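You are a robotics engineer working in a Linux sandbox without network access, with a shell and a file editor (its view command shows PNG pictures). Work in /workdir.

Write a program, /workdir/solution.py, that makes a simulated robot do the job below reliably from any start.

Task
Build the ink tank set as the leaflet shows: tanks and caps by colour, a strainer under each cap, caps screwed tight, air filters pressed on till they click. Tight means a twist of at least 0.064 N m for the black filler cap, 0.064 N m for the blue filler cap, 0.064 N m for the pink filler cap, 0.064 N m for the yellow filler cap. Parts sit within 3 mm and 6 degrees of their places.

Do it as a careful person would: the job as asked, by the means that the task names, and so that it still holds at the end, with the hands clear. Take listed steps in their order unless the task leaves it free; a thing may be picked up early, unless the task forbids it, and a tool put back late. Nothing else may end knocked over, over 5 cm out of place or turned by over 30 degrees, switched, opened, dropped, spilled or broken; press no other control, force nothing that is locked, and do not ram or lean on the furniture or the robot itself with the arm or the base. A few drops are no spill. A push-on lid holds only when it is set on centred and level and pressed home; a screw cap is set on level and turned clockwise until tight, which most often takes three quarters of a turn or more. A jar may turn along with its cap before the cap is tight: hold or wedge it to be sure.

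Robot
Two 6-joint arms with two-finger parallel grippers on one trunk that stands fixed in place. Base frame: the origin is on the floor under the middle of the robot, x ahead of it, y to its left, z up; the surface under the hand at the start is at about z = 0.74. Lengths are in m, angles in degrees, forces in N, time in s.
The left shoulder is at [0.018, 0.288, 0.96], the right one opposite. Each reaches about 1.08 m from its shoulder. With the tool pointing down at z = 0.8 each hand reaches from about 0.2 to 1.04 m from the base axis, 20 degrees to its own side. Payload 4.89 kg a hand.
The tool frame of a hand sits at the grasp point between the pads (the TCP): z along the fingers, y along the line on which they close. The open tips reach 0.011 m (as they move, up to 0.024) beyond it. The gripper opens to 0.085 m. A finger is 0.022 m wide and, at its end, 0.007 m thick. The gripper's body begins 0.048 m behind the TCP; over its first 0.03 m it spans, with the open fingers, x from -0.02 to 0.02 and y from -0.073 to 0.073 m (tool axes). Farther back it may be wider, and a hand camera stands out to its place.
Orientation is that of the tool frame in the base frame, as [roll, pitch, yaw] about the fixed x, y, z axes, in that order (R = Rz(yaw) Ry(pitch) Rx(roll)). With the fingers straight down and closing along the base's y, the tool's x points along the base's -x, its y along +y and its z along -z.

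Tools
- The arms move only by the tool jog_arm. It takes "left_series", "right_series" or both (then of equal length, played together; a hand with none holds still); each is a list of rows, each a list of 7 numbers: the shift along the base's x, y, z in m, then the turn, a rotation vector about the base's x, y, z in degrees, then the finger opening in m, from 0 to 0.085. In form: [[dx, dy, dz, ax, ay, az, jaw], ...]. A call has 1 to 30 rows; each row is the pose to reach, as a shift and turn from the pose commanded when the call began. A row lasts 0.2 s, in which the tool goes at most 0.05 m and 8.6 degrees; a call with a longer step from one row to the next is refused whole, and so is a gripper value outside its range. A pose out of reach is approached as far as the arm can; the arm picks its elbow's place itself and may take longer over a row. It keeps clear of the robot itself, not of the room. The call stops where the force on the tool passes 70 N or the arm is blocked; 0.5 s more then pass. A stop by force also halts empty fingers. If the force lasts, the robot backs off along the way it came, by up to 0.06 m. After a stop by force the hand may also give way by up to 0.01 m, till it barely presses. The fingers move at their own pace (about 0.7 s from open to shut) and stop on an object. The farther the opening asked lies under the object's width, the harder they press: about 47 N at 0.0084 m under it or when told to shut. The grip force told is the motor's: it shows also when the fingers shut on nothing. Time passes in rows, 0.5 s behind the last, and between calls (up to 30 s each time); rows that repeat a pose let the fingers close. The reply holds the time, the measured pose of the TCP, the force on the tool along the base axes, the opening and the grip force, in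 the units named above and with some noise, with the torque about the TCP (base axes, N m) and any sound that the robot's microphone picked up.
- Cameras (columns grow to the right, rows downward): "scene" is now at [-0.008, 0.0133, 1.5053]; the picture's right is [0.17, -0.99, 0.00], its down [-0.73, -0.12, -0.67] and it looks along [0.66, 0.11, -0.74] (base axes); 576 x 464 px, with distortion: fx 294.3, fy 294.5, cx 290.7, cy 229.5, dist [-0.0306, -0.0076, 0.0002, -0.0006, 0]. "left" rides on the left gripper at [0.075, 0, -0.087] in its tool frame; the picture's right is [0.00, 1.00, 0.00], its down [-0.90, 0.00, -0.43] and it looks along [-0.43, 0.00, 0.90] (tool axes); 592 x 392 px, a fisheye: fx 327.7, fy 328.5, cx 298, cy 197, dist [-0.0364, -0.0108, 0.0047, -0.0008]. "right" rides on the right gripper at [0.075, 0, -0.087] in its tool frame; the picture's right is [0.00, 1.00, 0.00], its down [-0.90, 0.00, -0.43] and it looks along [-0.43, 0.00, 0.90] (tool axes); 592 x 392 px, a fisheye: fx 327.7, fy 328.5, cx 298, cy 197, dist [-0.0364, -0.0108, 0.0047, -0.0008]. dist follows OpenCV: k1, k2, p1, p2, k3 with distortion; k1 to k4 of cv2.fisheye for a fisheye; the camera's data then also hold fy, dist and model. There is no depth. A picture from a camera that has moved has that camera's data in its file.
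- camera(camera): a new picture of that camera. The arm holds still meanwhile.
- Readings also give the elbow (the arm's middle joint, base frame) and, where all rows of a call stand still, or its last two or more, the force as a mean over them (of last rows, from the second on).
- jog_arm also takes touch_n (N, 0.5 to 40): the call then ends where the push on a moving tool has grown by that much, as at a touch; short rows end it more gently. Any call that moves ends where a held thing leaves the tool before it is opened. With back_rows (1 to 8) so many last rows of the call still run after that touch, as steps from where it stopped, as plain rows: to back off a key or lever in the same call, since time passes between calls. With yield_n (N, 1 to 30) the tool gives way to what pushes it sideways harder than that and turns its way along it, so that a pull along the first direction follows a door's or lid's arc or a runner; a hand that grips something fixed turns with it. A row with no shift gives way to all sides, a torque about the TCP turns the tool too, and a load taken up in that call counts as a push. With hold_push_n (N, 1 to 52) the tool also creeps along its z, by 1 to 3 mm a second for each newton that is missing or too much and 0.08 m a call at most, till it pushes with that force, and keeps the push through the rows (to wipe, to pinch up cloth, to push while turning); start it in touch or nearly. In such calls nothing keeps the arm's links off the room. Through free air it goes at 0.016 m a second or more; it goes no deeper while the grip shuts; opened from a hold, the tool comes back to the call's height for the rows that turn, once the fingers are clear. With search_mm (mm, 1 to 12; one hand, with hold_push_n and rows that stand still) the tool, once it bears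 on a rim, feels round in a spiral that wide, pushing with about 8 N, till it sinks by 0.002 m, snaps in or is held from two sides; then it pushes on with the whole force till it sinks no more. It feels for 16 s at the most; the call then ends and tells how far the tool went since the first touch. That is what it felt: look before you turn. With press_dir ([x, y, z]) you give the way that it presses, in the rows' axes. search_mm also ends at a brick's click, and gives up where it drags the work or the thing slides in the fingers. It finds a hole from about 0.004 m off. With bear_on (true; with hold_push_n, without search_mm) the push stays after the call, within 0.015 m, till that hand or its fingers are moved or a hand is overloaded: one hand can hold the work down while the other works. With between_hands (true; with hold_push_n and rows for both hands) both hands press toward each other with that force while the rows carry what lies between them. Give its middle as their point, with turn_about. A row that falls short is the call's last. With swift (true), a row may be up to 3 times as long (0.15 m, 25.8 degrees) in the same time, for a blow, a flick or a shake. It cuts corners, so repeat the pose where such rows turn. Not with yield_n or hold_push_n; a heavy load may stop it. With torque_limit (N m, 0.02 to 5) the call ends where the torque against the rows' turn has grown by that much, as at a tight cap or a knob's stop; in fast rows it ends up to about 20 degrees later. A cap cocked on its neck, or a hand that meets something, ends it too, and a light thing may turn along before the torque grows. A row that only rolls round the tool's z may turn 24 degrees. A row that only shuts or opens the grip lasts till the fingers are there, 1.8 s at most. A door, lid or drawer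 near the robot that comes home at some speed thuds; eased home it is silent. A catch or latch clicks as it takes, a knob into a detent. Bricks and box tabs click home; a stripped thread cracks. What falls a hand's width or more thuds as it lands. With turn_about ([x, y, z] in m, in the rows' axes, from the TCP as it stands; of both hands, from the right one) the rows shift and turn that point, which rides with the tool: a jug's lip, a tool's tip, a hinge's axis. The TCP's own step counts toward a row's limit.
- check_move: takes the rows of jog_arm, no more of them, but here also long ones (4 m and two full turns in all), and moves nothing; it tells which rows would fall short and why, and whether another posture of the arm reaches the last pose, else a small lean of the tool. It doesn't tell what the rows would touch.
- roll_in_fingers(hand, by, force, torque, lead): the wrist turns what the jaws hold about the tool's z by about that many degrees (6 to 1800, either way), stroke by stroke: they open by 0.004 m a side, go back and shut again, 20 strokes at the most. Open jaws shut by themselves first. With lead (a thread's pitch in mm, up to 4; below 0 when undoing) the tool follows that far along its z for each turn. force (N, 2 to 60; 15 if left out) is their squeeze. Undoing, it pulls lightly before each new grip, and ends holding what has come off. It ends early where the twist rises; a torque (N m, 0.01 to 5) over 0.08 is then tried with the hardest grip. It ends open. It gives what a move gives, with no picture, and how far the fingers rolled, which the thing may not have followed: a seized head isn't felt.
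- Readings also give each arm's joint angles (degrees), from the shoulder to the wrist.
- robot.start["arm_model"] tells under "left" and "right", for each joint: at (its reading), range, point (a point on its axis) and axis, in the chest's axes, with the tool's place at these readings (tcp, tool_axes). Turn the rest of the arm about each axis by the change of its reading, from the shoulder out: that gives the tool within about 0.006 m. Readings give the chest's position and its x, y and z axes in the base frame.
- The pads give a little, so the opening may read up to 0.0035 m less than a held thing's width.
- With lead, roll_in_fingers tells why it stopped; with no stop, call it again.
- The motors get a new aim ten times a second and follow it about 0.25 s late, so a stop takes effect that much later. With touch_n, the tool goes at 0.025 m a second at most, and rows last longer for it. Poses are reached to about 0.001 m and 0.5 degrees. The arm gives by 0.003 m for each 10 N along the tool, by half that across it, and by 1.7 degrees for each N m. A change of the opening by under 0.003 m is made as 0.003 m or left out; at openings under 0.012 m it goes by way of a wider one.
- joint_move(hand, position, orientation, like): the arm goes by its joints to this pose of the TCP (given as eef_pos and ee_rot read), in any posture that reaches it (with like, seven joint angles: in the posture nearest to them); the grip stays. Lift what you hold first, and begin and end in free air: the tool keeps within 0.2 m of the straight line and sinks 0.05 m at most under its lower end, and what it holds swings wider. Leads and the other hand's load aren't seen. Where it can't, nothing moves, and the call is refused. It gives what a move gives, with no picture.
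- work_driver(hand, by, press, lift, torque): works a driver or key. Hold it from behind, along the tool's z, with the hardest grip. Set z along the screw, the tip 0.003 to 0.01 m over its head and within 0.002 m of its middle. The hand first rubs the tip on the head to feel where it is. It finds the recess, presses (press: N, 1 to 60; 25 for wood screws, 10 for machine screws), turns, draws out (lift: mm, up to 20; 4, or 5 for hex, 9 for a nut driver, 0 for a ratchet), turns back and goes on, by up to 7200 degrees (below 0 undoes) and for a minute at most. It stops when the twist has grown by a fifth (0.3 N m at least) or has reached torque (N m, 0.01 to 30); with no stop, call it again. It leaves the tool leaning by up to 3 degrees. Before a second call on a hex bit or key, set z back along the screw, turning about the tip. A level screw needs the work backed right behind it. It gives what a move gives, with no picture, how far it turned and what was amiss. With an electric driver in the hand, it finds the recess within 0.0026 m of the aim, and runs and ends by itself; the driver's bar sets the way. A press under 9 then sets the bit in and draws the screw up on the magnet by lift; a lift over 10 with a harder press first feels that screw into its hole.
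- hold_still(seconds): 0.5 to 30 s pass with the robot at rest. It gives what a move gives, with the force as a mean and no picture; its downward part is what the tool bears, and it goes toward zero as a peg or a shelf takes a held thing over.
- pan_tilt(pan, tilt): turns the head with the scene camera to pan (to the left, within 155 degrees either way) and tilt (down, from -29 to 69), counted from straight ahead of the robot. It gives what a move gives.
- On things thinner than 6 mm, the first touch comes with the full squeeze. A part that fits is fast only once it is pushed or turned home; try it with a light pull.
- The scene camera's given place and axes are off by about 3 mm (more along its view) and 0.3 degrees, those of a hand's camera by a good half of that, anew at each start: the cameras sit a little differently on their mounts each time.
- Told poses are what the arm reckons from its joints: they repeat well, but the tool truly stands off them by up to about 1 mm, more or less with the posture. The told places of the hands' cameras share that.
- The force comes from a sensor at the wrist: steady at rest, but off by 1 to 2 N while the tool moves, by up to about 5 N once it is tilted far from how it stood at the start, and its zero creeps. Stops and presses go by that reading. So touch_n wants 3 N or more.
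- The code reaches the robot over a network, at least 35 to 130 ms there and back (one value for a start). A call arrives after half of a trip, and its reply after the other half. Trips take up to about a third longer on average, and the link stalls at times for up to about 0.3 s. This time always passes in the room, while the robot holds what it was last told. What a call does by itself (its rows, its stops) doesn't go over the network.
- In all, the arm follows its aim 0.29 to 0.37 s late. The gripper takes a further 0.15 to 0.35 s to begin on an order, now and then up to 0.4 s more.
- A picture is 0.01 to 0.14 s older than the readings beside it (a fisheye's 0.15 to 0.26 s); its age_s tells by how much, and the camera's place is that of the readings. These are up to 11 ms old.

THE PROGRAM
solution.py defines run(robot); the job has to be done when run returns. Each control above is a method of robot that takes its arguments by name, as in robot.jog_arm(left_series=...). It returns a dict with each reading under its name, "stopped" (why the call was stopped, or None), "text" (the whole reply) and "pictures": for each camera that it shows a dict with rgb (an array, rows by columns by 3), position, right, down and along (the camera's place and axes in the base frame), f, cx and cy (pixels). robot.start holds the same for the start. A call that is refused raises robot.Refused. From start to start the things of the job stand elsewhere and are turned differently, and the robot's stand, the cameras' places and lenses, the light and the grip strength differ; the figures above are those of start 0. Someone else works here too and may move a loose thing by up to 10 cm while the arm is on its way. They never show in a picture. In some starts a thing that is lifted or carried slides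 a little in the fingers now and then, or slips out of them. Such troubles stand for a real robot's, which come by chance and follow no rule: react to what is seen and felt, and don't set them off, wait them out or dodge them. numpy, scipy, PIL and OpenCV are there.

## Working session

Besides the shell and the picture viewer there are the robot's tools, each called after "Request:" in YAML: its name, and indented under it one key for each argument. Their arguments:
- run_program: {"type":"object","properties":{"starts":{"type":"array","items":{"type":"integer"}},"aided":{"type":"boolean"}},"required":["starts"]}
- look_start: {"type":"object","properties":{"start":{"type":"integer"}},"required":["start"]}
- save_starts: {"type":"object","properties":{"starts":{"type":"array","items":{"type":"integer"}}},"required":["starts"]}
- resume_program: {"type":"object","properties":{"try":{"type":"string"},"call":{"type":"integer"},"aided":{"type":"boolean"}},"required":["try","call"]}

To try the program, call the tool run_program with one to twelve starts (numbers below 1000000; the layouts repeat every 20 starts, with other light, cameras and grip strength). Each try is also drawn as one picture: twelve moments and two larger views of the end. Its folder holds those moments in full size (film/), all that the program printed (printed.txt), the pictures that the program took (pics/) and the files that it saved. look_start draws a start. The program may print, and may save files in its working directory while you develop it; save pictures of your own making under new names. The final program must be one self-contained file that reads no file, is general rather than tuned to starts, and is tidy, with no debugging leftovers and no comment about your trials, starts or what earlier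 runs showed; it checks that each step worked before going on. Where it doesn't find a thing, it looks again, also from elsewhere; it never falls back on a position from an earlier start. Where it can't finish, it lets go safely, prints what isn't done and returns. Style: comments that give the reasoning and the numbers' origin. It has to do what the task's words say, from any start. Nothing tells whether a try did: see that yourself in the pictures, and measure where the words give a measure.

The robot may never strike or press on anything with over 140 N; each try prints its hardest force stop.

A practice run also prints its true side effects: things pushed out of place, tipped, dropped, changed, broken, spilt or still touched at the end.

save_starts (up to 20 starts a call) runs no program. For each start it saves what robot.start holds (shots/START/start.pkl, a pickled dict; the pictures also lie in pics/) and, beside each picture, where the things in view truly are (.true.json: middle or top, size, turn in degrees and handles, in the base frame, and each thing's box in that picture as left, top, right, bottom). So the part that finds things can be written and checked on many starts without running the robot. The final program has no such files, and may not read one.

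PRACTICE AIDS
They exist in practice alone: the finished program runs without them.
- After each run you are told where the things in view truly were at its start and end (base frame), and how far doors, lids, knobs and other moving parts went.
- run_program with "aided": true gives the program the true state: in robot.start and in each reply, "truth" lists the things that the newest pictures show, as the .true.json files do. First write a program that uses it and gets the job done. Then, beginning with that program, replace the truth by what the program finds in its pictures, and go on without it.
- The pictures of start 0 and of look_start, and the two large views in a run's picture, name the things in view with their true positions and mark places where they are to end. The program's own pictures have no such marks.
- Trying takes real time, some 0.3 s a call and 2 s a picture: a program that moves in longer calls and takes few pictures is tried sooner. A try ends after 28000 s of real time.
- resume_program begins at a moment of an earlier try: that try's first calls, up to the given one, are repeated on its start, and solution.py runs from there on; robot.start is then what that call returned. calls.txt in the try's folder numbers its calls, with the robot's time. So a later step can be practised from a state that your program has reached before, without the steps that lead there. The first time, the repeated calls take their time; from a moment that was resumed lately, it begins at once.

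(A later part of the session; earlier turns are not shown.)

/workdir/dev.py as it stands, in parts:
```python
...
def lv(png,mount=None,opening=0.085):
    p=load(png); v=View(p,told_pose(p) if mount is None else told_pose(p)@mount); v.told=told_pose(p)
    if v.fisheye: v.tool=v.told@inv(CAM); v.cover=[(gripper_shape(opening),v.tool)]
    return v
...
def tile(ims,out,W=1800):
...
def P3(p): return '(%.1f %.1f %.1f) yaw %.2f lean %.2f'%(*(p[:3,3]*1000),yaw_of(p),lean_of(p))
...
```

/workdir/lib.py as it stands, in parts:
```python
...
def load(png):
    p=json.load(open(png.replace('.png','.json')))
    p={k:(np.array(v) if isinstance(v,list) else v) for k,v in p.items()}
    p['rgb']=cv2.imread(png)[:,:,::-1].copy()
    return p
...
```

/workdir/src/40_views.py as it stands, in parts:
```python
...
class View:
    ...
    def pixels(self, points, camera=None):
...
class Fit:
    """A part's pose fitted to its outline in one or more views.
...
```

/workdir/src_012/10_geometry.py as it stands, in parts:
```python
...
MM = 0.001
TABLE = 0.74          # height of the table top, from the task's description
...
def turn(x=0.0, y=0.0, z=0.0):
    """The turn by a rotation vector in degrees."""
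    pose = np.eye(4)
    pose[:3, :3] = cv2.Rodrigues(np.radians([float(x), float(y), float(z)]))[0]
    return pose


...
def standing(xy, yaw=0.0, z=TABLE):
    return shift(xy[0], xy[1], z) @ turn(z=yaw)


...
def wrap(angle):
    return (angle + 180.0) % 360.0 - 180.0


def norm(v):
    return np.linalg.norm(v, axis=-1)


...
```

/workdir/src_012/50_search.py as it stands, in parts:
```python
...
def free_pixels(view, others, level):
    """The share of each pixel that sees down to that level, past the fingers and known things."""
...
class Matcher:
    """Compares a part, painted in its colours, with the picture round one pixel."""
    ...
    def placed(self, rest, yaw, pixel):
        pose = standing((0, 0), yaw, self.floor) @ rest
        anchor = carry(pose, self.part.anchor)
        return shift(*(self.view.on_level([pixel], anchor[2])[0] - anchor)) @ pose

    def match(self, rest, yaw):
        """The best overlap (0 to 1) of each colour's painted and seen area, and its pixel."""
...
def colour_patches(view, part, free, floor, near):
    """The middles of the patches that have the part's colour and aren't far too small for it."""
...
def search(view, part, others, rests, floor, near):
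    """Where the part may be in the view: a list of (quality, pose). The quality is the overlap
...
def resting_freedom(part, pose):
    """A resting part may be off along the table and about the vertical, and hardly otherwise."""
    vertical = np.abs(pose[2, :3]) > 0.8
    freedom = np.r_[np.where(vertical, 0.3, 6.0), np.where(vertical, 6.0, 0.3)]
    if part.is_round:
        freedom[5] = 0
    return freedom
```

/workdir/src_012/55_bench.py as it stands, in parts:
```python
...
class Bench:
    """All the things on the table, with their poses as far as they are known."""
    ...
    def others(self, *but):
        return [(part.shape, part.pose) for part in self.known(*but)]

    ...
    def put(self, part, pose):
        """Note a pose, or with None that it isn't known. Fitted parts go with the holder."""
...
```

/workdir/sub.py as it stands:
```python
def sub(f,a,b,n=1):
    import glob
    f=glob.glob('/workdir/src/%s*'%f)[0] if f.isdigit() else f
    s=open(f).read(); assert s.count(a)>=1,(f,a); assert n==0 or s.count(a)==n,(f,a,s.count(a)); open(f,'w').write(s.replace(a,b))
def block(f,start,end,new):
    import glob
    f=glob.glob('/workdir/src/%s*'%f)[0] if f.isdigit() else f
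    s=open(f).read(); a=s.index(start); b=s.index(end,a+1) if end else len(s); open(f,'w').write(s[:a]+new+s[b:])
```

```bash
cd /workdir && sed -n 10,130p runs/014_start30/printed.txt | cut -c1-170 | grep -v "^    at \(air\|strainer\|.* cap\)" | head -100
```

```text
  #9 r15 t15 r travel<survey n7  -> (730.4 -250.0 1099.6) y0.2 l20.8 F[-0.4  0.5  0.9] Tz0.000 w85.2/85.0 g0 
  #10 r cam look<look<survey r17
  #11 r20 t18 r travel<survey n11  -> (469.3 -600.3 1080.0) y0.0 l0.3 F[ 0.3 -0.7  0.2] Tz-0.010 w85.2/85.0 g0 
  #12 r23 t21 l travel<survey n14  -> (559.8 120.0 1059.6) y-0.0 l9.9 F[0.9 0.1 0.2] Tz0.000 w85.2/85.0 g0 
  #13 l cam look<look<survey r24
  #14 r25 t24 l travel<survey n7  -> (716.2 126.1 1099.8) y-0.0 l20.9 F[ 1.5 -0.3  0.1] Tz-0.010 w85.2/85.0 g0 
  #15 l cam look<look<survey r26
>> locate [''] cpu 1
    at leaflet (919.0 324.9 740.0) y-82.9 l30.0
    at holder (601.3 258.6 740.0) y11.4 l0.0
    at cover plate (818.2 542.1 752.1) y-104.0 l0.0
    at yellow tank (680.4 575.2 740.0) y-82.2 l0.0
    at pink tank (759.4 710.3 740.0) y146.3 l0.1
    at blue tank (600.9 481.3 740.0) y-71.7 l0.1
    at black tank None
    at plate stand (818.2 542.1 740.0) y-104.0 l0.0
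>> install ['black tank', 0] cpu 51
>> calibrate ['left'] cpu 51
  #16 r141 t58 l travel<calibrate n17  -> (601.1 259.0 879.2) y-102.8 l0.1 F[1.8 0.4 0. ] Tz0.010 w85.2/85.0 g0 
  #17 l cam look<calibrate r142
    fit confirm<sight<calibrate 0.29/369 [-0.48 -1.16  0.01 -0.01  0.   -0.46] (601.1 257.4 740.0) y11.0 l0.0
>> locate [''] cpu 51
    at holder (612.2 269.6 740.0) y11.0 l0.0
  #18 r145 t61 l spin<calibrate n5  -> (600.9 259.0 879.3) y-2.8 l0.1 F[0.3 1.  0.3] Tz0.000 w85.2/85.0 g0 
  #19 r145 t62 l calibrate n2  -> (601.0 259.0 879.3) y-3.0 l0.1 F[0.7 0.9 0.7] Tz0.010 w85.2/85.0 g0 
  #20 l cam look<calibrate r146
    fit confirm<sight<calibrate 0.30/390 [ 0.14 -3.99  0.12 -0.09 -0.02 -0.13] (613.1 265.7 740.1) y10.8 l0.1
>> locate [''] cpu 52
    at holder (601.0 262.6 740.0) y11.4 l0.0
  #21 r148 t64 l spin<calibrate n5  -> (601.3 259.0 879.1) y97.2 l0.0 F[0.6 0.6 0.2] Tz0.010 w85.2/85.0 g0 
  #22 r149 t65 l calibrate n2  -> (601.3 258.9 879.3) y97.1 l0.0 F[0.6 0.7 0.2] Tz0.010 w85.2/85.0 g0 
  #23 l cam look<calibrate r150
    fit confirm<sight<calibrate 0.82/494 [ 4.99 -3.77  0.44 -0.02  0.03 -0.46] (606.6 259.9 740.4) y10.9 l0.0
    fit calibrate 0.73/1256 [-0.38  4.18  0.06 -0.04  0.02  0.12] (605.5 263.9 740.1) y11.1 l0.0
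    mount [0.00016, -0.90138, -0.43303, 0.0721, 1.0, 0.00029, -0.00024, 0.00087, 0.00034, -0.43303, 0.90138, -0.08525]
>> find ['black tank'] cpu 53
>> survey [] cpu 53
  #24 r152 t70 l travel<survey<find n16  -> (729.8 549.7 1099.8) y-0.2 l21.2 F[ 1.1 -0.6 -0.9] Tz-0.030 w85.2/85.0 g0 
  #25 l cam look<look<survey r153
  #26 r154 t72 l travel<survey<find n7  -> (559.9 549.9 1060.1) y-0.0 l9.9 F[ 1.7 -0.1  0.8] Tz0.010 w85.2/85.0 g0 
  #27 l cam look<look<survey r155
  #28 r156 t73 l travel<survey<find n4  -> (469.8 599.8 1079.8) y-0.1 l0.1 F[1.2 0.3 0.7] Tz-0.010 w85.2/85.0 g0 
  #29 r158 t76 r travel<survey<find n12  -> (559.8 -249.5 1060.0) y0.1 l10.0 F[-0.2  0.   0.5] Tz-0.010 w85.2/85.0 g0 
  #30 r cam look<look<survey r158
  #31 r160 t79 r travel<survey<find n7  -> (730.1 -249.6 1099.8) y0.1 l21.0 F[-0.1  0.   0.7] Tz-0.030 w85.2/85.0 g0 
  #32 r cam look<look<survey r160
  #33 r162 t82 r travel<survey<find n11  -> (469.6 -599.6 1079.7) y-0.0 l0.2 F[-0.8  0.4  0.4] Tz-0.010 w85.2/85.0 g0 
  #34 r164 t85 l travel<survey<find n14  -> (559.5 119.9 1059.6) y-0.1 l10.0 F[ 1.7 -0.1  0. ] Tz0.010 w85.2/85.0 g0 
  #35 l cam look<look<survey r165
  #36 r166 t87 l travel<survey<find n7  -> (716.5 126.4 1099.8) y-0.0 l20.9 F[ 1.1 -0.2 -0.4] Tz-0.020 w85.2/85.0 g0 
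  #37 l cam look<look<survey r167
>> locate [''] cpu 53
    at leaflet (919.0 324.9 740.0) y-82.9 l30.0
    at holder (605.5 264.2 740.0) y11.3 l0.0
    at cover plate (822.1 542.7 752.0) y-104.0 l0.0
    at yellow tank (684.8 575.7 740.0) y-81.6 l0.0
    at pink tank (763.5 709.6 740.0) y146.8 l0.1
    at blue tank (604.3 479.6 740.0) y-71.7 l0.1
    at black tank (647.0 668.2 740.0) y-119.0 l0.1
    at plate stand (818.2 542.1 740.0) y-104.0 l0.0
>> pick ['black tank', ''] cpu 169
  #38 r300 t122 l travel<pick<fetch n15  -> (646.9 668.5 884.9) y60.8 l0.4 F[0.8 0.5 0.4] Tz0.000 w68.4/68.0 g0 
  #39 r302 t124 l travel<pick<fetch n6 {'touch_n': 6} -> (646.9 668.4 861.9) y60.7 l0.2 F[1.6 0.8 0.3] Tz0.000 w68.4/68.0 g0 
  #40 l cam look<pick<fetch r302
    fit confirm<sight<pick 0.98/253 [ 0.26 -0.38 -0.05  0.02 -0.09  0.38] (646.6 668.2 739.9) y-118.6 l0.2
  #41 r303 t125 l pick<fetch n1  -> (647.0 668.4 861.9) y61.2 l0.2 F[1.5 0.6 0. ] Tz0.020 w68.4/68.0 g0 
  #42 r305 t128 l pick<fetch n15 {'touch_n': 5} -> (646.4 668.2 806.5) y61.2 l0.3 F[0.7 0.5 0.3] Tz0.020 w68.4/68.0 g0 
  #43 r307 t130 l set_jaw<pick<fetch n3  -> (646.5 668.2 806.6) y61.7 l0.3 F[0.3 0.8 0.4] Tz0.010 w55.9/50.0 g20 
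  #44 l cam look<pick<fetch r308
    fit fit_in_fingers<pick<fetch 0.90/164 [ 0.12  0.2   0.27  0.15 -0.36  0.15] (646.7 668.0 740.2) y-118.5 l0.6
  #45 r309 t132 l pick<fetch n5  -> (646.8 668.4 862.0) y61.7 l0.3 F[0.1 0.5 0.3] Tz-0.010 w55.9/50.0 g20 
    held (-0.8 0.2 66.6) [   0.    -0.3 -179.8] ref (-0.2 -0.0 66.4) [  -0.6   -0.1 -179.8]
>> insert ['left', 'black tank', '', 0] cpu 170
  #46 r316 t139 l travel<view_set<insert n30  -> (477.2 251.6 934.3) y-160.7 l0.1 F[ 1.5 -0.2  0.7] Tz0.000 w55.9/50.0 g20 
  #47 r317 t140 l travel<view_set<insert n3  -> (470.9 237.3 935.2) y-168.3 l0.2 F[ 1.4  1.  -0.4] Tz-0.010 w55.9/50.0 g20 
  #48 l cam look<look<view_set r318
    fit fit_in_fingers<look<view_set 0.95/164 [ 0.03  0.01  0.    0.04 -0.02  0.06] (470.8 237.1 868.8) y11.6 l0.4
    fit confirm<sight<view_set 0.85/161 [ 0.47 -0.32  0.04 -0.06  0.04 -0.39] (606.0 263.9 740.0) y10.9 l0.1
  #49 r320 t141 l travel<insert n3  -> (531.0 249.6 934.6) y-168.9 l0.3 F[ 0.7  0.4 -0.2] Tz-0.020 w55.9/50.0 g20 
  #50 r324 t146 l travel<insert n21 {'touch_n': 6} -> (529.9 248.9 838.9) y-168.9 l0.3 F[ 0.7  0.  -0.4] Tz0.000 w55.9/50.0 g20 
  #51 r328 t152 l insert n25 {'touch_n': 4} -> (530.3 249.0 814.7) y-168.9 l0.3 F[1.1 0.2 0.8] Tz0.010 w55.9/50.0 g20 ['stopped in row 24 (left hand']
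  #52 r329 t153 l set_jaw<let_go<insert n3  -> (530.3 249.0 814.7) y-168.9 l0.3 F[0.9 0.5 0.7] Tz0.010 w67.9/67.9 g0 
  #53 r330 t155 l rise<insert n3  -> (530.0 249.1 885.0) y-168.8 l0.3 F[ 1.7 -0.2  0.6] Tz-0.020 w67.9/67.9 g0 
>> inspect ['left', 'black tank'] cpu 170
  #54 r332 t158 l travel<view_set<inspect n15  -> (533.2 229.8 885.6) y-79.0 l0.1 F[ 0.5 -0.1  0.2] Tz0.010 w67.9/67.9 g0 
  #55 l cam look<look<view_set r333
    fit confirm<sight<view_set 0.80/554 [-0.37  0.11  0.03 -0.11  0.25  0.2 ] (605.7 264.0 740.0) y11.1 l0.3
    fit inspect 0.98/207 [ 0.26  0.    0.84 -0.27  0.08 -0.04] (529.4 249.0 748.8) y11.0 l0.3
>> install ['blue tank', 1] cpu 170
>> pick ['blue tank', ''] cpu 170
  #56 r336 t164 l travel<pick<fetch n25  -> (604.7 480.2 885.1) y108.3 l0.4 F[ 0.4 -0.2  0.8] Tz0.000 w67.9/68.0 g0 
  #57 r337 t166 l travel<pick<fetch n6 {'touch_n': 6} -> (604.3 479.7 862.3) y108.2 l0.4 F[0.7 0.6 1.1] Tz0.010 w67.9/68.0 g0 
  #58 l cam look<pick<fetch r338
    fit confirm<sight<pick 0.95/293 [ 1.81  0.63 -0.03  0.1  -0.15  1.26] (605.5 478.1 740.0) y-70.4 l0.2
  #59 r338 t167 l pick<fetch n1  -> (605.5 478.1 862.3) y109.7 l0.1 F[1.3 0.  0.1] Tz0.000 w67.9/68.0 g0 
```

```bash
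cd /workdir && sed -n 278,345p runs/014_start30/printed.txt | cut -c1-190; cat t_cal.py; ls shots | head -30; ls shots/0 shots/0/pics
```

```text
  #152 l cam look<look<view_set r517
    fit confirm<sight<view_set 0.76/960 [ 0.21  0.01  0.35 -0.27 -0.25 -0.1 ] (606.1 264.1 740.4) y11.0 l0.4
    fit inspect 1.00/61 [-0.54  0.66  0.38 -0.06 -0.03  0.  ] (531.9 239.2 823.4) y11.0 l0.1
>> install ['strainer', 1] cpu 173
>> pick ['strainer', ''] cpu 173
  #153 r519 t371 l travel<pick<fetch n9  -> (865.7 77.0 892.1) y-14.9 l0.4 F[1.3 0.1 0.6] Tz-0.010 w32.4/32.2 g0 
  #154 r522 t376 l travel<pick<fetch n20 {'touch_n': 6} -> (865.5 77.7 798.7) y-15.0 l0.0 F[1.7 0.  0.1] Tz-0.010 w32.4/32.2 g0 
  #155 l cam look<pick<fetch r522
    fit confirm<sight<pick 0.00/0 [0. 0. 0. 0. 0. 0.] (866.2 77.7 740.0) y0.0 l0.0
>> locate [''] cpu 173
    at strainer (874.0 179.8 746.2) y-105.0 l78.1
Again, since the strainer isn't where it was
>> free_hands [] cpu 174
  #156 r525 t378 l set_jaw<let_go<free_hands n3  -> (865.6 77.7 798.8) y-15.0 l0.0 F[ 1.3 -0.1  0. ] Tz-0.010 w44.4/44.4 g0 
  #157 r525 t380 l rise<free_hands n4  -> (866.1 78.0 890.3) y-15.0 l0.0 F[ 0.9 -0.1 -0.3] Tz-0.010 w44.4/44.4 g0 
>> relocate ['strainer'] cpu 174
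Again, since no hand can get at the strainer
>> free_hands [] cpu 174
>> relocate ['strainer'] cpu 174
Again, since no hand can get at the strainer
>> free_hands [] cpu 174
>> relocate ['strainer'] cpu 174
>> pick ['strainer', ''] cpu 174
  #158 r527 t383 l travel<pick<relocate n12  -> (869.9 151.2 893.7) y-98.4 l23.0 F[ 0.4 -0.2 -0.1] Tz-0.030 w32.4/32.2 g0 
  #159 r529 t388 l travel<pick<relocate n21 {'touch_n': 6} -> (870.6 151.0 797.3) y-98.4 l23.0 F[ 1.3 -0.6  1.9] Tz0.040 w32.4/32.2 g0 
  #160 l cam look<pick<relocate r530
    fit confirm<sight<pick 0.67/128 [ 0.01 -0.08  0.72 -0.67  0.07  0.  ] (873.8 179.2 746.3) y-105.0 l78.2
  #161 r531 t389 l pick<relocate<fetch n1  -> (871.0 149.8 797.8) y-97.9 l23.5 F[ 1.3 -0.3  1.1] Tz0.030 w32.4/32.2 g0 
  #162 r532 t391 l pick<relocate<fetch n7 {'touch_n': 5} -> (870.6 149.7 770.0) y-97.8 l23.5 F[ 1.6 -1.1  0.3] Tz0.070 w32.4/32.2 g0 
  #163 r533 t393 l set_jaw<pick<relocate n3  -> (870.6 149.8 769.9) y-97.9 l23.5 F[ 1.6 -0.7  0.1] Tz0.060 w20.4/16.0 g20 
  #164 l cam look<pick<relocate r534
    fit fit_in_fingers<pick<relocate 0.70/76 [ 0.61  0.08 -0.43 -0.    3.14  0.  ] (874.1 179.4 745.7) y-107.7 l81.3
  #165 r535 t394 l pick<relocate<fetch n3  -> (870.9 150.0 797.5) y-97.8 l23.5 F[2.1 0.2 0.4] Tz0.060 w20.4/16.0 g20 
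    held (18.1 0.0 33.5) [ 0.1 54.8 -0.1] ref (17.7 0.0 34.1) [ 0.2 57.9 -0.1]
>> set_down ['left'] cpu 175
  #166 r539 t399 l travel<set_down<relocate n19  -> (642.2 385.5 898.6) y9.8 l22.9 F[ 2.4 -0.6 -0.2] Tz-0.060 w20.4/16.0 g19 
  #167 l cam look<look<set_down r540
    fit fit_in_fingers<look<set_down 0.58/77 [ 1.12  0.17 -0.19 -0.02  0.79  0.  ] (613.0 380.6 872.9) y8.9 l81.6
  #168 r541 t400 l travel<set_down<relocate n2  -> (642.3 385.4 898.5) y9.8 l22.9 F[ 2.  -0.7  0.1] Tz-0.060 w20.4/16.0 g19 
  #169 r545 t406 l travel<set_down<relocate n25 {'touch_n': 6} -> (642.5 385.8 779.8) y9.8 l22.9 F[ 1.5 -0.7  0. ] Tz-0.050 w20.4/16.0 g19 
  #170 r548 t409 l set_down<relocate<fetch n15 {'touch_n': 4} -> (642.8 385.7 770.7) y9.8 l22.9 F[ 2.  -0.7  0.8] Tz-0.040 w20.4/16.0 g20 ['stopped in row 11 (left hand']
  #171 r548 t410 l set_jaw<let_go<set_down n3  -> (642.8 385.7 770.7) y9.8 l22.9 F[ 2.2 -1.  -0.2] Tz-0.070 w32.4/32.4 g0 
  #172 r549 t412 l rise<set_down<relocate n5  -> (641.8 385.8 894.3) y9.8 l23.4 F[ 1.6 -0.8 -0.4] Tz-0.090 w32.4/32.4 g0 
>> relocate ['strainer'] cpu 175
>> pick ['strainer', ''] cpu 175
  #173 r550 t414 l travel<pick<relocate n2  -> (642.2 385.8 894.1) y10.3 l23.0 F[ 1.3 -1.5  0.3] Tz-0.110 w32.4/32.2 g0 
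  #174 r552 t418 l travel<pick<relocate n21 {'touch_n': 6} -> (641.8 385.5 797.6) y10.3 l23.0 F[ 1.7 -1.3 -0.4] Tz-0.090 w32.4/32.2 g0 
  #175 l cam look<pick<relocate r553
    fit confirm<sight<pick 0.67/128 [-0.01 -0.7   1.33 -1.26  0.05  0.  ] (614.3 380.2 746.6) y10.0 l78.0
  #176 r554 t419 l pick<relocate<fetch n1  -> (643.0 386.1 797.7) y11.3 l23.3 F[ 1.2 -1.2 -0.5] Tz-0.070 w32.4/32.2 g0 
  #177 r555 t422 l pick<relocate<fetch n7 {'touch_n': 5} -> (642.8 386.3 770.2) y11.3 l23.3 F[ 1.3 -0.8 -0.3] Tz-0.050 w32.4/32.2 g0 
  #178 r556 t423 l set_jaw<pick<relocate n3  -> (642.8 386.3 770.2) y11.3 l23.3 F[ 1.6 -0.4 -0.3] Tz-0.040 w19.9/16.0 g19 
  #179 l cam look<pick<relocate r557
    fit fit_in_fingers<pick<relocate 0.71/75 [-0.19  0.04 -0.48  0.04  2.08 -0.  ] (613.8 380.4 746.7) y9.7 l80.1
  #180 r558 t425 l pick<relocate<fetch n3  -> (642.7 386.1 798.2) y11.3 l23.3 F[ 2.2 -1.2 -0.9] Tz-0.100 w19.9/16.0 g19 
    held (17.8 0.0 33.4) [-0.1 54.7 -0.1] ref (17.9 0.1 33.3) [-0.1 56.8 -0.1]
>> set_down ['left'] cpu 175
  #181 r559 t427 l travel<set_down<relocate n6  -> (641.7 385.3 897.8) y9.7 l23.4 F[ 1.8 -0.4  0.2] Tz-0.030 w19.9/16.0 g20 
  #182 l cam look<look<set_down r560
    fit fit_in_fingers<look<set_down 0.59/75 [ 0.42  0.02 -0.19 -0.    0.6   0.  ] (612.4 380.3 873.9) y9.8 l80.8
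  #183 r561 t428 l travel<set_down<relocate n2  -> (641.7 385.3 897.8) y9.8 l23.3 F[ 2.  -0.2 -0.2] Tz-0.020 w19.9/16.0 g20 
  #184 r566 t434 l travel<set_down<relocate n25 {'touch_n': 6} -> (642.7 385.6 780.6) y9.8 l23.3 F[ 1.5 -1.4 -0.3] Tz-0.080 w19.9/16.0 g19 
  #185 r568 t437 l set_down<relocate<fetch n16 {'touch_n': 4} -> (642.7 385.8 770.2) y9.8 l23.3 F[ 2.  -1.   0.9] Tz-0.060 w19.9/16.0 g20 ['stopped in row 12 (left hand']
  #186 r569 t438 l set_jaw<let_go<set_down n3  -> (642.7 385.8 770.2) y9.8 l23.3 F[ 1.8 -1.  -0.1] Tz-0.060 w32.4/31.9 g0 
  #187 r570 t440 l rise<set_down<relocate n5  -> (641.6 386.1 894.0) y9.8 l23.3 F[ 1.1 -0.5  0.3] Tz-0.070 w32.4/31.9 g0 
>> relocate ['strainer'] cpu 175
>> pick ['strainer', ''] cpu 176
  #188 r570 t441 l travel<pick<relocate n2  -> (642.0 385.8 894.7) y9.8 l22.9 F[ 1.9 -0.9  0. ] Tz-0.070 w32.4/32.2 g0 
from dev import *
D='runs/009_start0/pics/%03d_left.png'
def mstr(m): return np.r_[m[:3,3]*1000,turn_between(np.eye(4),m)]
s=make_filter(); p=standing((0.653,-0.07))
for name,ids in (('all',[343,345,347,349,352,354,356,358]),('low',[343,345,347,349,352]),('low3',[343,347,352]),('3+1',[343,347,352,356]),('2+2',[345,352,354,358])):
    vs=[lv(D%i,opening=0.04) for i in ids]
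    f=Fit(vs,s.shape,p,(6,6,0.3,0.1,0.1,0),mount_freedom=(1.7,1.7,2.5,.2,.2,.2))
    print(name,f.score,P3(f.pose),mstr(f.mount))
    if name=='all': M=f.mount
for i in [343,345,347,349,352,354,356,358]:
    v=lv(D%i,M,0.04); f=Fit([v],s.shape,p,ROUND_ON_TABLE); print(i,f.score,P3(f.pose),P3(v.tool))
H=standing((0.687,0.156),-84)
pin=[Cylinder(2.3,(76,83),None,at=(0,18)),Mark(2.3,(0,18,83),'white','label')]
neck=[Cylinder(11,(75,92),'pink',at=(0,-11)),Cylinder(10,(92,100),'green',at=(0,-11)),Mark(6.3,(0,-11,100),None)]
T=H@shift(0.026,0,0.008); ims=[]
for i in [361,363,365,367,370]:
    v=lv(D%i,M,0.04); f=Fit([v],pin,T,(2,2,0.01,0,0,0),(5,3,2,2)); print(i,'pin',f.score,f.count,carry(f.pose,[0,0.018,0.083])*1000)
    ims.append(draw(v,[(pin,f.pose)],8))
    f=Fit([v],neck,T,(2,2,0.01,0,0,0),(5,3,2,2)); print(i,'   neck',f.score,f.count,carry(f.pose,[0,-0.011,0.092])*1000)
    h=make_holder()
    f=Fit([v],h.shape,H,ON_TABLE,others=[([Box((-102,102),(-28,28),(20,83),'x')],H)]); print(i,'      holder',f.score,f.count,P3(f.pose))
vs=[lv(D%i,M,0.04) for i in [361,363,365,367,370]]
f=Fit(vs,pin,T,(2,2,2,0,0,0),(5,3,2,2)); print('pin all',f.score,carry(f.pose,[0,0.018,0.083])*1000)
g=shift(z=0.0105+tip_reach(0.017))@turn(z=6)@DOWN
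for i in (377,424,431,438,444):
    v=lv(D%i,M,0.017)
    for sh,n in ((s.shape,'all'),([s.shape[0],s.shape[2]],'top')):
        f=Fit([v],sh,v.tool@inv(g),(2,2,0.2,0.1,0.1,0)); print(i,n,f.score,f.count,f.step,carry(inv(v.tool)@f.pose,[0,0,0])*1000)
    ims.append(draw(v,[(s.shape,f.pose)],5))
tile(ims,'v/m.png')
0
1
10
11
12
13
14
15
16
17
18
19
2
3
4
5
6
7
8
9
shots/0:
pics
start.pkl

shots/0/pics:
000_left.json
000_left.png
000_left.true.json
000_right.json
000_right.png
000_right.true.json
000_scene.json
000_scene.png
000_scene.true.json
```

```bash
cd /workdir && sed -n 1,100p runs/014_start30/printed.txt | grep "^    at " | tail -24; grep -n "pick \['strainer" -A4 runs/014_start30/printed.txt | head -8 | cut -c1-170; ls runs/014_start30/pics | head -30; cat shots/10/pics/000_scene.true.json | head -c 900
```

```text
    at plate stand (818.2 542.1 740.0) y-104.0 l0.0
    at holder (612.2 269.6 740.0) y11.0 l0.0
    at holder (601.0 262.6 740.0) y11.4 l0.0
    at leaflet (919.0 324.9 740.0) y-82.9 l30.0
    at holder (605.5 264.2 740.0) y11.3 l0.0
    at cover plate (822.1 542.7 752.0) y-104.0 l0.0
    at yellow tank (684.8 575.7 740.0) y-81.6 l0.0
    at pink tank (763.5 709.6 740.0) y146.8 l0.1
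    at blue tank (604.3 479.6 740.0) y-71.7 l0.1
    at black tank (647.0 668.2 740.0) y-119.0 l0.1
    at strainer rack (738.6 29.4 740.0) y85.3 l0.0
    at yellow cap (671.3 33.4 740.0) y0.0 l0.0
    at pink cap (518.4 155.0 740.0) y0.0 l0.0
    at blue cap (612.7 49.5 740.0) y0.0 l0.0
    at black cap (555.8 69.1 740.0) y0.0 l0.0
    at strainer (744.0 80.9 746.1) y-96.0 l78.0
    at strainer (730.8 -47.6 740.0) y0.0 l0.0
    at strainer (866.2 77.7 740.0) y0.0 l0.0
    at strainer (747.1 63.2 746.7) y-111.0 l78.0
    at air filter (645.3 -118.9 740.0) y-0.0 l0.0
    at air filter (654.6 -59.6 740.0) y0.0 l0.0
    at air filter (635.0 159.0 740.0) y-0.0 l0.0
    at air filter (676.4 101.6 740.0) y0.0 l0.0
    at plate stand (818.2 542.1 740.0) y-104.0 l0.0
253:>> pick ['strainer', ''] cpu 172
254-  #136 r494 t340 l travel<pick<fetch n9  -> (731.0 -47.3 891.8) y-30.2 l0.1 F[ 2.  -0.3  0.2] Tz-0.010 w31.9/32.2 g0 
255-  #137 r497 t346 l travel<pick<fetch n20 {'touch_n': 6} -> (730.5 -48.2 799.3) y-30.2 l0.1 F[0.5 0.4 0.6] Tz0.000 w31.9/32.2 g0 
256-  #138 l cam look<pick<fetch r498
257-    fit confirm<sight<pick 1.00/93 [-0.35  1.73  0.01 -0.    0.    0.  ] (730.5 -45.9 740.0) y0.0 l0.0
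--
282:>> pick ['strainer', ''] cpu 173
283-  #153 r519 t371 l travel<pick<fetch n9  -> (865.7 77.0 892.1) y-14.9 l0.4 F[1.3 0.1 0.6] Tz-0.010 w32.4/32.2 g0 
000_left.json
000_left.png
000_right.json
000_right.png
000_scene.json
000_scene.png
004_left.json
004_left.png
006_left.json
006_left.png
010_right.json
010_right.png
011_scene.json
011_scene.png
013_right.json
013_right.png
017_left.json
017_left.png
020_left.json
020_left.png
023_left.json
023_left.png
026_left.json
026_left.png
030_left.json
030_left.png
033_left.json
033_left.png
035_left.json
035_left.png
{"time_s": 0.0, "things": [{"name": "tank holder", "centre": [0.608, 0.255, 0.754], "size": [0.209, 0.087, 0.028], "yaw": 11.0, "tilt": 0, "foot_top_z": [0.74, 0.768], "box": [279, 237, 316, 292]}, {"name": "black ink tank", "centre": [0.647, 0.668, 0.786], "size": [0.036, 0.056, 0.092], "yaw": -118.0, "tilt": 0, "foot_top_z": [0.74, 0.832], "box": [193, 208, 211, 232]}, {"name": "ink strainer", "centre": [0.799, 0.334, 0.752], "size": [0.02, 0.02, 0.025], "yaw": -75.0, "tilt": 0, "foot_top_z": [0.74, 0.765], "box": [295, 218, 301, 225]}, {"name": "blue ink tank", "centre": [0.605, 0.478, 0.786], "size": [0.036, 0.056, 0.092], "yaw": -70.0, "tilt": 0, "foot_top_z": [0.74, 0.832], "box": [232, 227, 246, 253]}, {"name": "ink strainer", "centre": [0.74, 0.058, 0.753], "size": [0.02, 0.02, 0.025], "yaw": -95.0, "tilt": 0, "foot_top_z": [0.741, 0.766], "box": [362, 248, 369, 253]}, {"name": "
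```

```bash
cd /workdir && python3 - <<'E'
import json,glob
S={}
for f in glob.glob('shots/10/pics/*.true.json'):
    for t in json.load(open(f))['things']: S[(t['name'],tuple(t['centre']))]=t
for k,t in sorted(S.items()): print(k,t['yaw'],t['tilt'],t['foot_top_z'])
E
ls runs/014_start30; python3 - <<'E'
import cv2,numpy as np
D='/workdir/runs/014_start30/pics/'
import glob
fs=sorted(glob.glob(D+'*.png'))
print([f.split('/')[-1] for f in fs[3:20]])
ims=[cv2.imread(f) for f in fs if f.split('/')[-1][:3] in('010','013','017','020','033','035','038','040','042','044') and 'scene' not in f]
E
```

```text
('air filter', (0.635, 0.159, 0.75)) 131.0 0 [0.74, 0.76]
('air filter', (0.654, -0.059, 0.75)) -76.0 0 [0.74, 0.76]
('air filter', (0.675, 0.107, 0.75)) 110.0 0 [0.74, 0.76]
('black filler cap', (0.556, 0.07, 0.752)) 55.0 0 [0.74, 0.765]
('black ink tank', (0.647, 0.668, 0.786)) -118.0 0 [0.74, 0.832]
('blue filler cap', (0.613, 0.05, 0.752)) 178.0 0 [0.74, 0.765]
('blue ink tank', (0.605, 0.478, 0.786)) -70.0 0 [0.74, 0.832]
('ink strainer', (0.73, -0.046, 0.753)) -95.0 0 [0.741, 0.766]
('ink strainer', (0.74, 0.058, 0.753)) -95.0 0 [0.741, 0.766]
('ink strainer', (0.799, 0.334, 0.752)) -75.0 0 [0.74, 0.765]
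('ink strainer', (0.865, 0.077, 0.752)) 66.0 0 [0.74, 0.765]
('pink filler cap', (0.519, 0.155, 0.752)) 59.0 0 [0.74, 0.765]
('pink ink tank', (0.763, 0.709, 0.786)) 146.0 0 [0.74, 0.832]
('tank cover plate', (0.821, 0.543, 0.754)) -104.0 0 [0.752, 0.757]
('tank holder', (0.608, 0.255, 0.754)) 11.0 0 [0.74, 0.768]
('yellow ink tank', (0.685, 0.576, 0.786)) -83.0 0 [0.74, 0.832]
calls.txt
film
film.png
pics
printed.txt
solution.py
['004_left.png', '006_left.png', '010_right.png', '011_scene.png', '013_right.png', '017_left.png', '020_left.png', '023_left.png', '026_left.png', '030_left.png', '033_left.png', '035_left.png', '039_right.png', '041_right.png', '045_left.png', '048_left.png', '052_left.png']
```

```bash
cd /workdir && export OMP_NUM_THREADS=1 && python3 - <<'E'
from runlib import *
D='runs/014_start30/pics/'
ims=[cv2.imread(D+f) for f in ['033_left.png','035_left.png','039_right.png','041_right.png','045_left.png','048_left.png']]
tile(ims,'v/a.png',1800)
E
```

```text
(no output)
```

View /workdir/v/a.png

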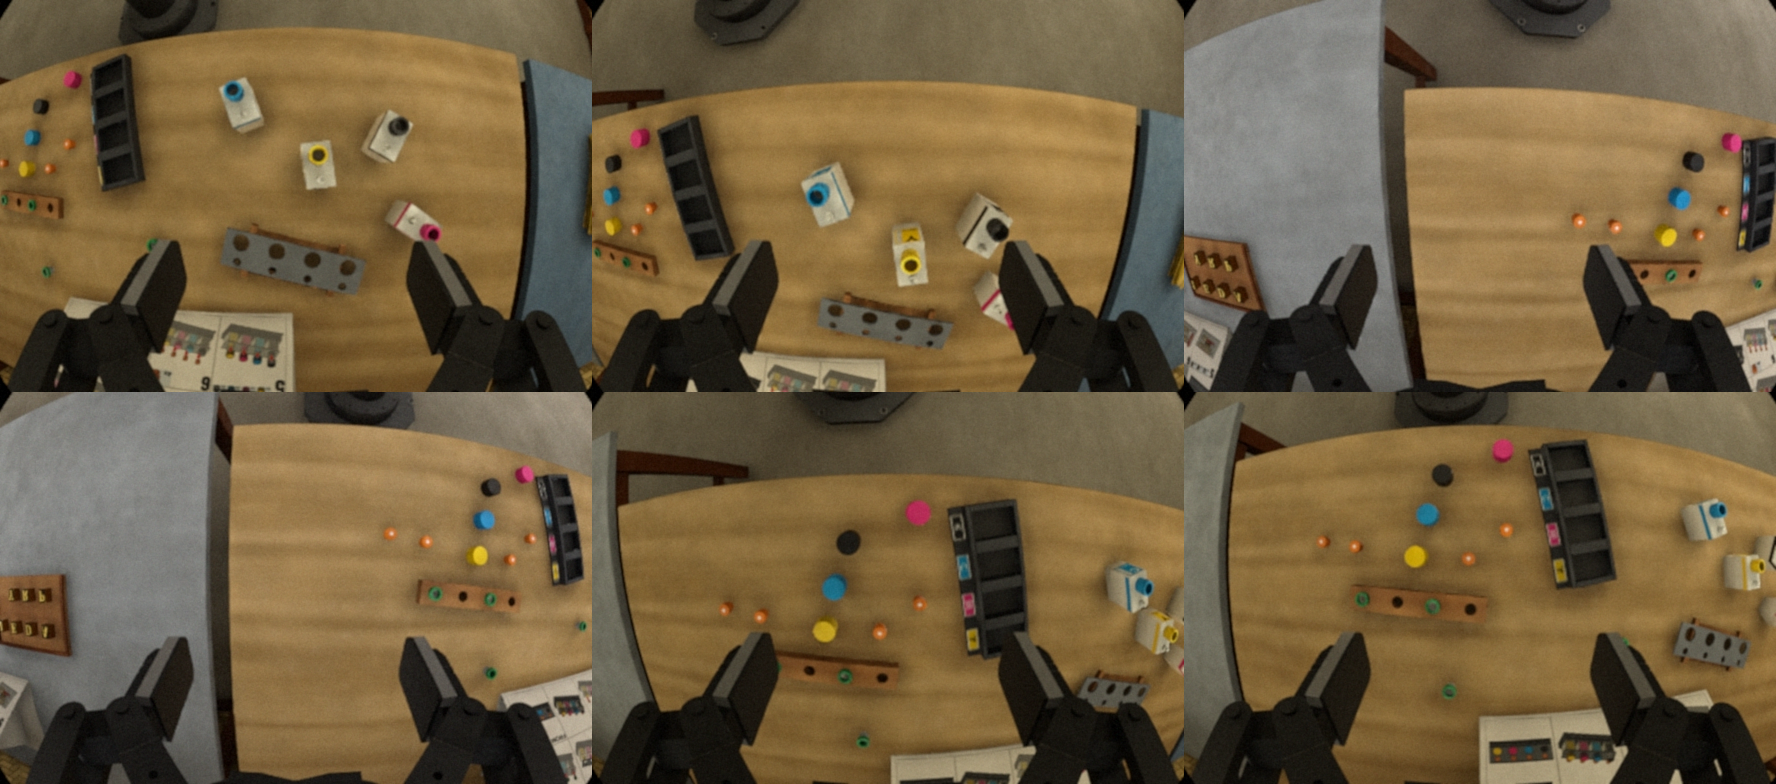

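```bash
cd /workdir && export OMP_NUM_THREADS=1 OPENBLAS_NUM_THREADS=1 && sed -n 17,42p runs/014_start30/printed.txt | grep "strainer\|filter\|cap" ; cat > t_bt.py <<'E'
from runlib import *
D='runs/014_start30/pics/'
vs=[lv(D+f) for f in ['004_left.png','006_left.png','010_right.png','013_right.png','017_left.png','020_left.png']]
b=Bench()
b.leaflet.pose=standing((0.919,0.3249),-82.9)@turn(x=-30)
b.put(b.holder,standing((.6013,.2586),11.4)); b.put(b.plate,standing((.8182,.5421),-104,0.752))
for t,(x,y,a) in zip(b.tanks[1:],[(.6009,.4813,-71.7),(.7594,.7103,146.3),(.6804,.5752,-82.2)]): b.put(t,standing((x,y),a))
p=b.tanks[0]
ims=[]
for v in vs:
    r=search(v,p,b.others(),p.rests[:1],TABLE,None)
    print([('%.2f'%q,P3(x)) for q,x in r])
    free=free_pixels(v,b.others(),TABLE+MM)
    print('   patches',colour_patches(v,p,free,TABLE,None).round(0).tolist(), 'true px',v.pixels(np.array([.647,.668,.82])).round(0))
v=vs[0]
tile([cv2.resize(x,None,fx=1.5,fy=1.5) for v in vs[:2] for x in (v.rgb[:,:,::-1].clip(0,255).astype(np.uint8),cv2.cvtColor((255*v.colours['black']*free_pixels(v,b.others(),TABLE+MM)).astype(np.uint8),cv2.COLOR_GRAY2BGR))],'v/a.png')
E
python3 t_bt.py
```

```text
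    at strainer rack (733.8 26.2 740.0) y85.0 l0.0
    at yellow cap (667.7 32.3 740.0) y0.0 l0.0
    at pink cap (512.9 154.2 740.0) y-0.0 l0.0
    at blue cap (609.2 48.2 740.0) y0.0 l0.0
    at black cap (551.6 68.3 740.0) y0.0 l0.0
    at strainer (736.3 55.7 740.0) y0.0 l0.0
    at strainer (727.1 -49.8 740.0) y-0.0 l0.0
    at strainer (862.9 76.3 740.0) y0.0 l0.0
    at strainer (799.1 325.5 740.0) y0.0 l0.0
    at air filter (646.7 -119.3 740.0) y0.0 l0.0
    at air filter (656.1 -63.0 740.0) y0.0 l0.0
    at air filter (631.2 158.0 740.0) y-0.0 l0.0
    at air filter (676.1 101.5 740.0) y0.0 l0.0
[('0.14', '(568.5 127.2 740.0) yaw 162.18 lean 0.01'), ('0.27', '(643.6 674.6 740.0) yaw -91.09 lean 0.05')]
   patches [[164.0, 20.0], [529.0, 179.0], [41.0, 105.0], [399.0, 126.0]] true px [394. 137.]
[('0.15', '(542.9 134.7 740.0) yaw -176.97 lean 0.01'), ('0.32', '(640.9 682.2 740.0) yaw -39.02 lean 0.03')]
   patches [[148.0, 26.0], [542.0, 201.0], [55.0, 96.0], [23.0, 163.0], [405.0, 231.0], [54.0, 103.0], [27.0, 193.0]] true px [400. 242.]
[('0.13', '(550.4 22.2 740.0) yaw -10.30 lean 0.00')]
   patches [[216.0, 179.0], [361.0, 21.0], [510.0, 161.0], [70.0, 266.0]] true px [664. 217.]
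[('0.05', '(519.2 -357.6 740.0) yaw 136.63 lean 0.02'), ('0.11', '(574.8 26.9 740.0) yaw 22.21 lean 0.01')]
   patches [[219.0, 214.0], [357.0, 17.0], [222.0, 46.0], [491.0, 94.0], [70.0, 233.0], [569.0, 188.0]] true px [660. 168.]
[('0.07', '(534.4 85.0 740.0) yaw 43.30 lean 0.01')]
   patches [[253.0, 20.0], [72.0, 140.0], [429.0, 168.0], [256.0, 150.0]] true px [606. 226.]
[('0.08', '(559.9 71.7 740.0) yaw 125.15 lean 0.02')]
   patches [[262.0, 18.0], [45.0, 168.0], [415.0, 114.0], [258.0, 84.0], [286.0, 217.0], [212.0, 210.0]] true px [597. 164.]
```

View /workdir/v/a.png

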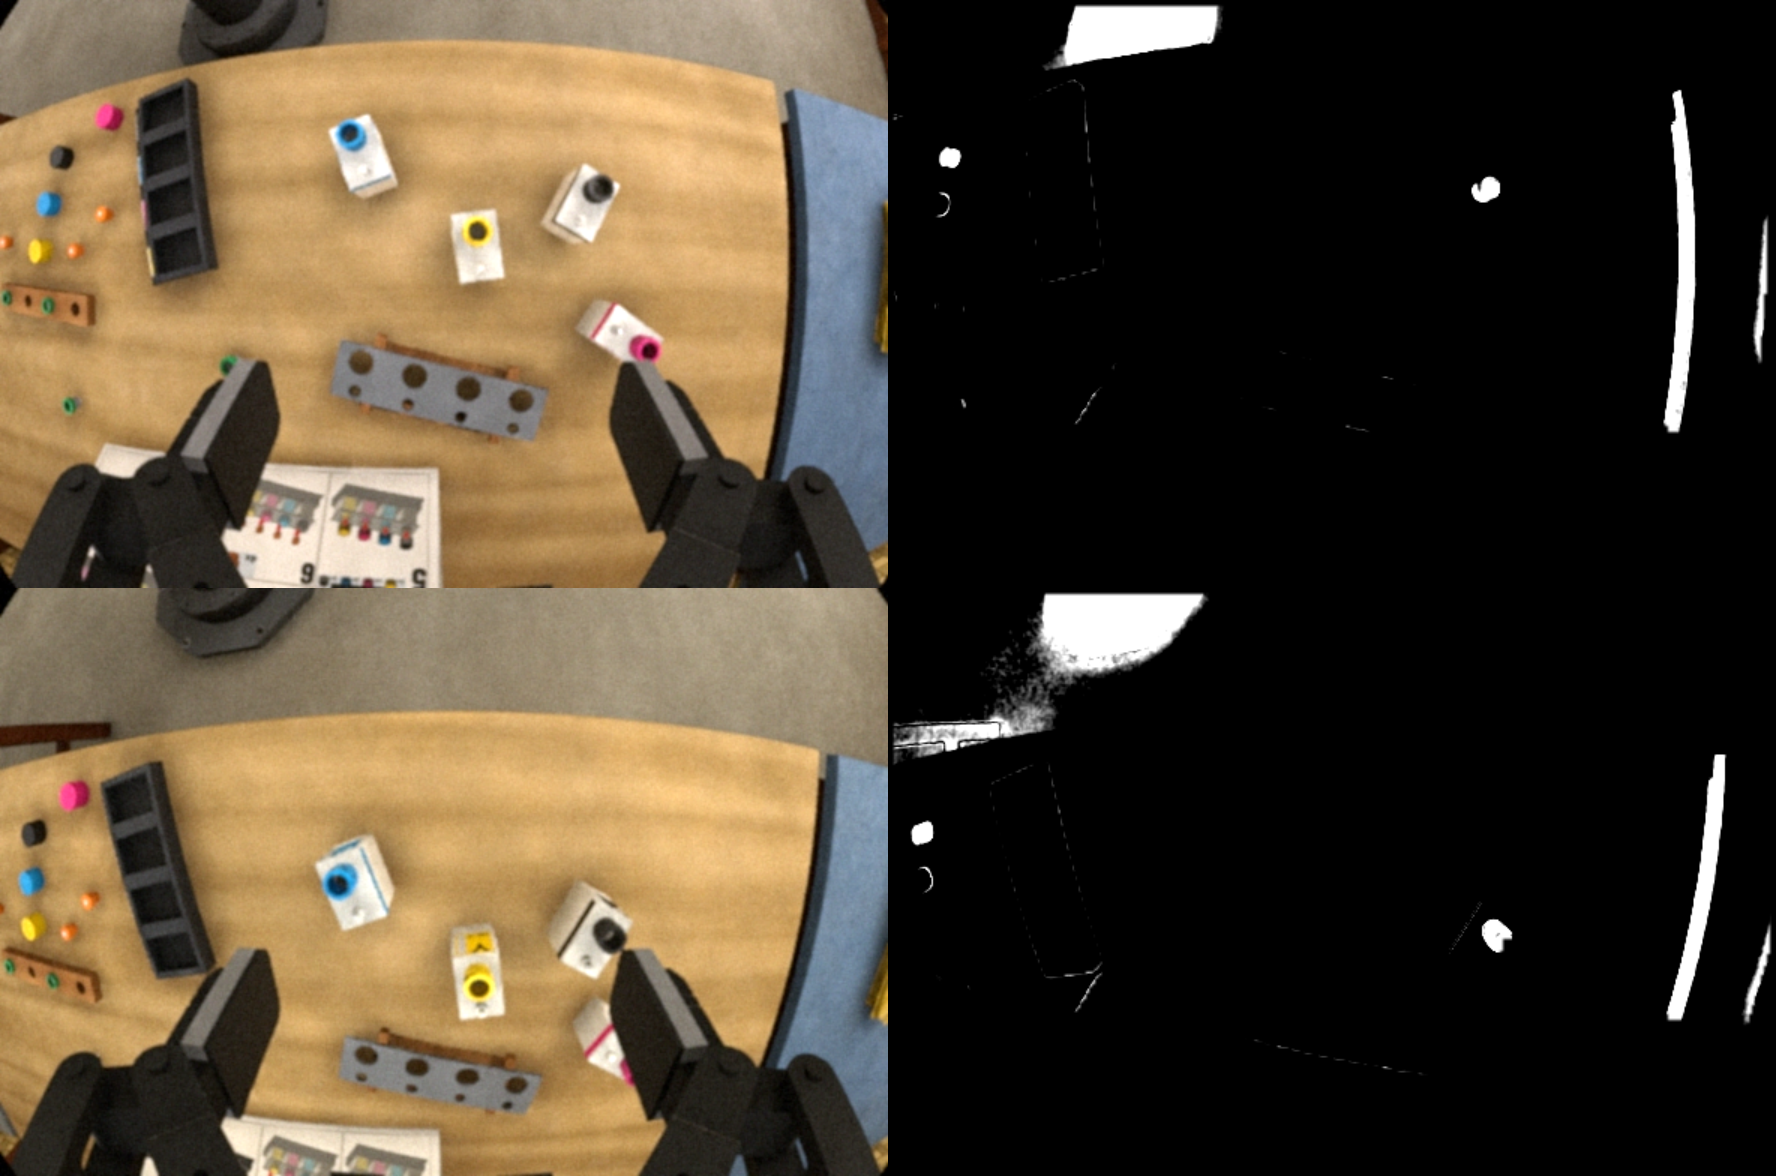

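```bash
cd /workdir && export OMP_NUM_THREADS=1 OPENBLAS_NUM_THREADS=1 && python3 - <<'E'
from sub import sub, block
block('50','''    found = []
    for pixel in colour_patches''','def resting_freedom','''    is_long = norm(part.corners[:, :2]).max() > 0.05
    found = []
    for pixel in colour_patches(view, part, free, floor, near):
        matcher = Matcher(view, part, pixel, free, floor)
        for rest in rests:
            spins = part.is_round and abs(rest[2, 2]) > 0.99
            trials = sorted(((*matcher.match(rest, yaw), yaw)
                             for yaw in ([0] if spins else range(0, 360, 15))), key=lambda t: -t[0])
            # The colours tell a short thing's turn only roughly, and a long thing looks much alike
            # from both ends: the outline has to decide.
            turned = [t for t in trials if abs(wrap(t[2] - trials[0][2])) > 150]
            for overlap, spot, yaw in trials[:1] + turned[:1] if is_long else trials[:6]:
                if overlap < max(0.3, 0.75 * trials[0][0]):
                    continue
                for step in (6, 3, 1.5) if is_long else (0,):
                    closer = Matcher(view, part, spot, free, floor)
                    overlap, spot, yaw = max(((*closer.match(rest, other), other)
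                                              for other in {yaw - step, yaw, yaw + step}),
                                             key=lambda t: t[0])
                pose = closer.placed(rest, yaw, spot)
                fit = Fit([view], part.shape, pose, resting_freedom(part, pose), (5, 3, 2, 2), others)
                found.append((float(overlap) * fit.score, fit.pose))
    return found


''')
E
cat t_loc.py; for r in runs/010_start20 runs/014_start31 runs/012_start0; do ls $r/pics | grep png | head -11 | tr '\n' ' '; echo; done
```

```text
from dev import *
from t_search import tname,tpose
import time,sys
def report(b,T):
    out=[]
    for p in b.parts:
        tt=[tpose(t) for t in T if t['name']==tname(p)]
        if p.pose is None: out.append(p.name+' MISSING'); continue
        if not tt: continue
        t=min(tt,key=lambda t:norm(t[:3,3]-p.pose[:3,3])); e=norm(t[:3,3]-p.pose[:3,3])*1000; ey=0 if p.is_round else wrap(yaw_of(t)-yaw_of(p.pose))
        if (e>5 or abs(ey)>4) and not(p.kind=='filter' and e>20): out.append(f'{p.name} off {e:.1f} {ey:.1f} {P3(p.pose)}')
    for t in T:
        if not any(p.pose is not None and norm(p.pose[:2,3]-tpose(t)[:2,3])<0.008 for p in b.parts): out.append('unseen '+t['name']+str(t['centre']))
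    return out
if __name__=='__main__':
  from t_leaf import wire
  ims=[]
  for s in map(int,sys.argv[1:]):
    T=json.load(open(f'shots/{s%20}/pics/000_scene.true.json'))['things']
    F=sorted(glob.glob(f'runs/010_start{s}/pics/0[0-9][0-9]_*.png'))[3:]
    vs=[lv(f) for f in F]; b=Bench(); t0=time.time(); b.locate([vs[i] for i in(2,4,5,6)]); m=[p.name for p in b.missing()]
    if m: b.locate(vs)
    print(s,'%.1fs'%(time.time()-t0),m,report(b,T),P3(b.leaflet.pose) if b.leaflet.pose is not None else 0,flush=True)
    v=vs[4]; im=v.rgb.clip(0,255).astype(np.uint8)[:,:,::-1].copy()
    for p in b.known(): wire(v,p,p.pose,im,(0,0,255))
    ims.append(im)
  tile(ims,'v/m%s.png'%sys.argv[1],1800)
000_left.png 000_right.png 000_scene.png 002_left.png 005_right.png 007_scene.png 009_left.png 012_left.png 014_left.png 017_right.png 
000_left.png 000_right.png 000_scene.png 004_left.png 006_left.png 010_right.png 011_scene.png 013_right.png 017_left.png 020_left.png 023_left.png 
000_left.png 000_right.png 000_scene.png 004_left.png 006_left.png 010_right.png 011_scene.png 013_right.png 017_left.png 021_left.png 024_left.png 
```

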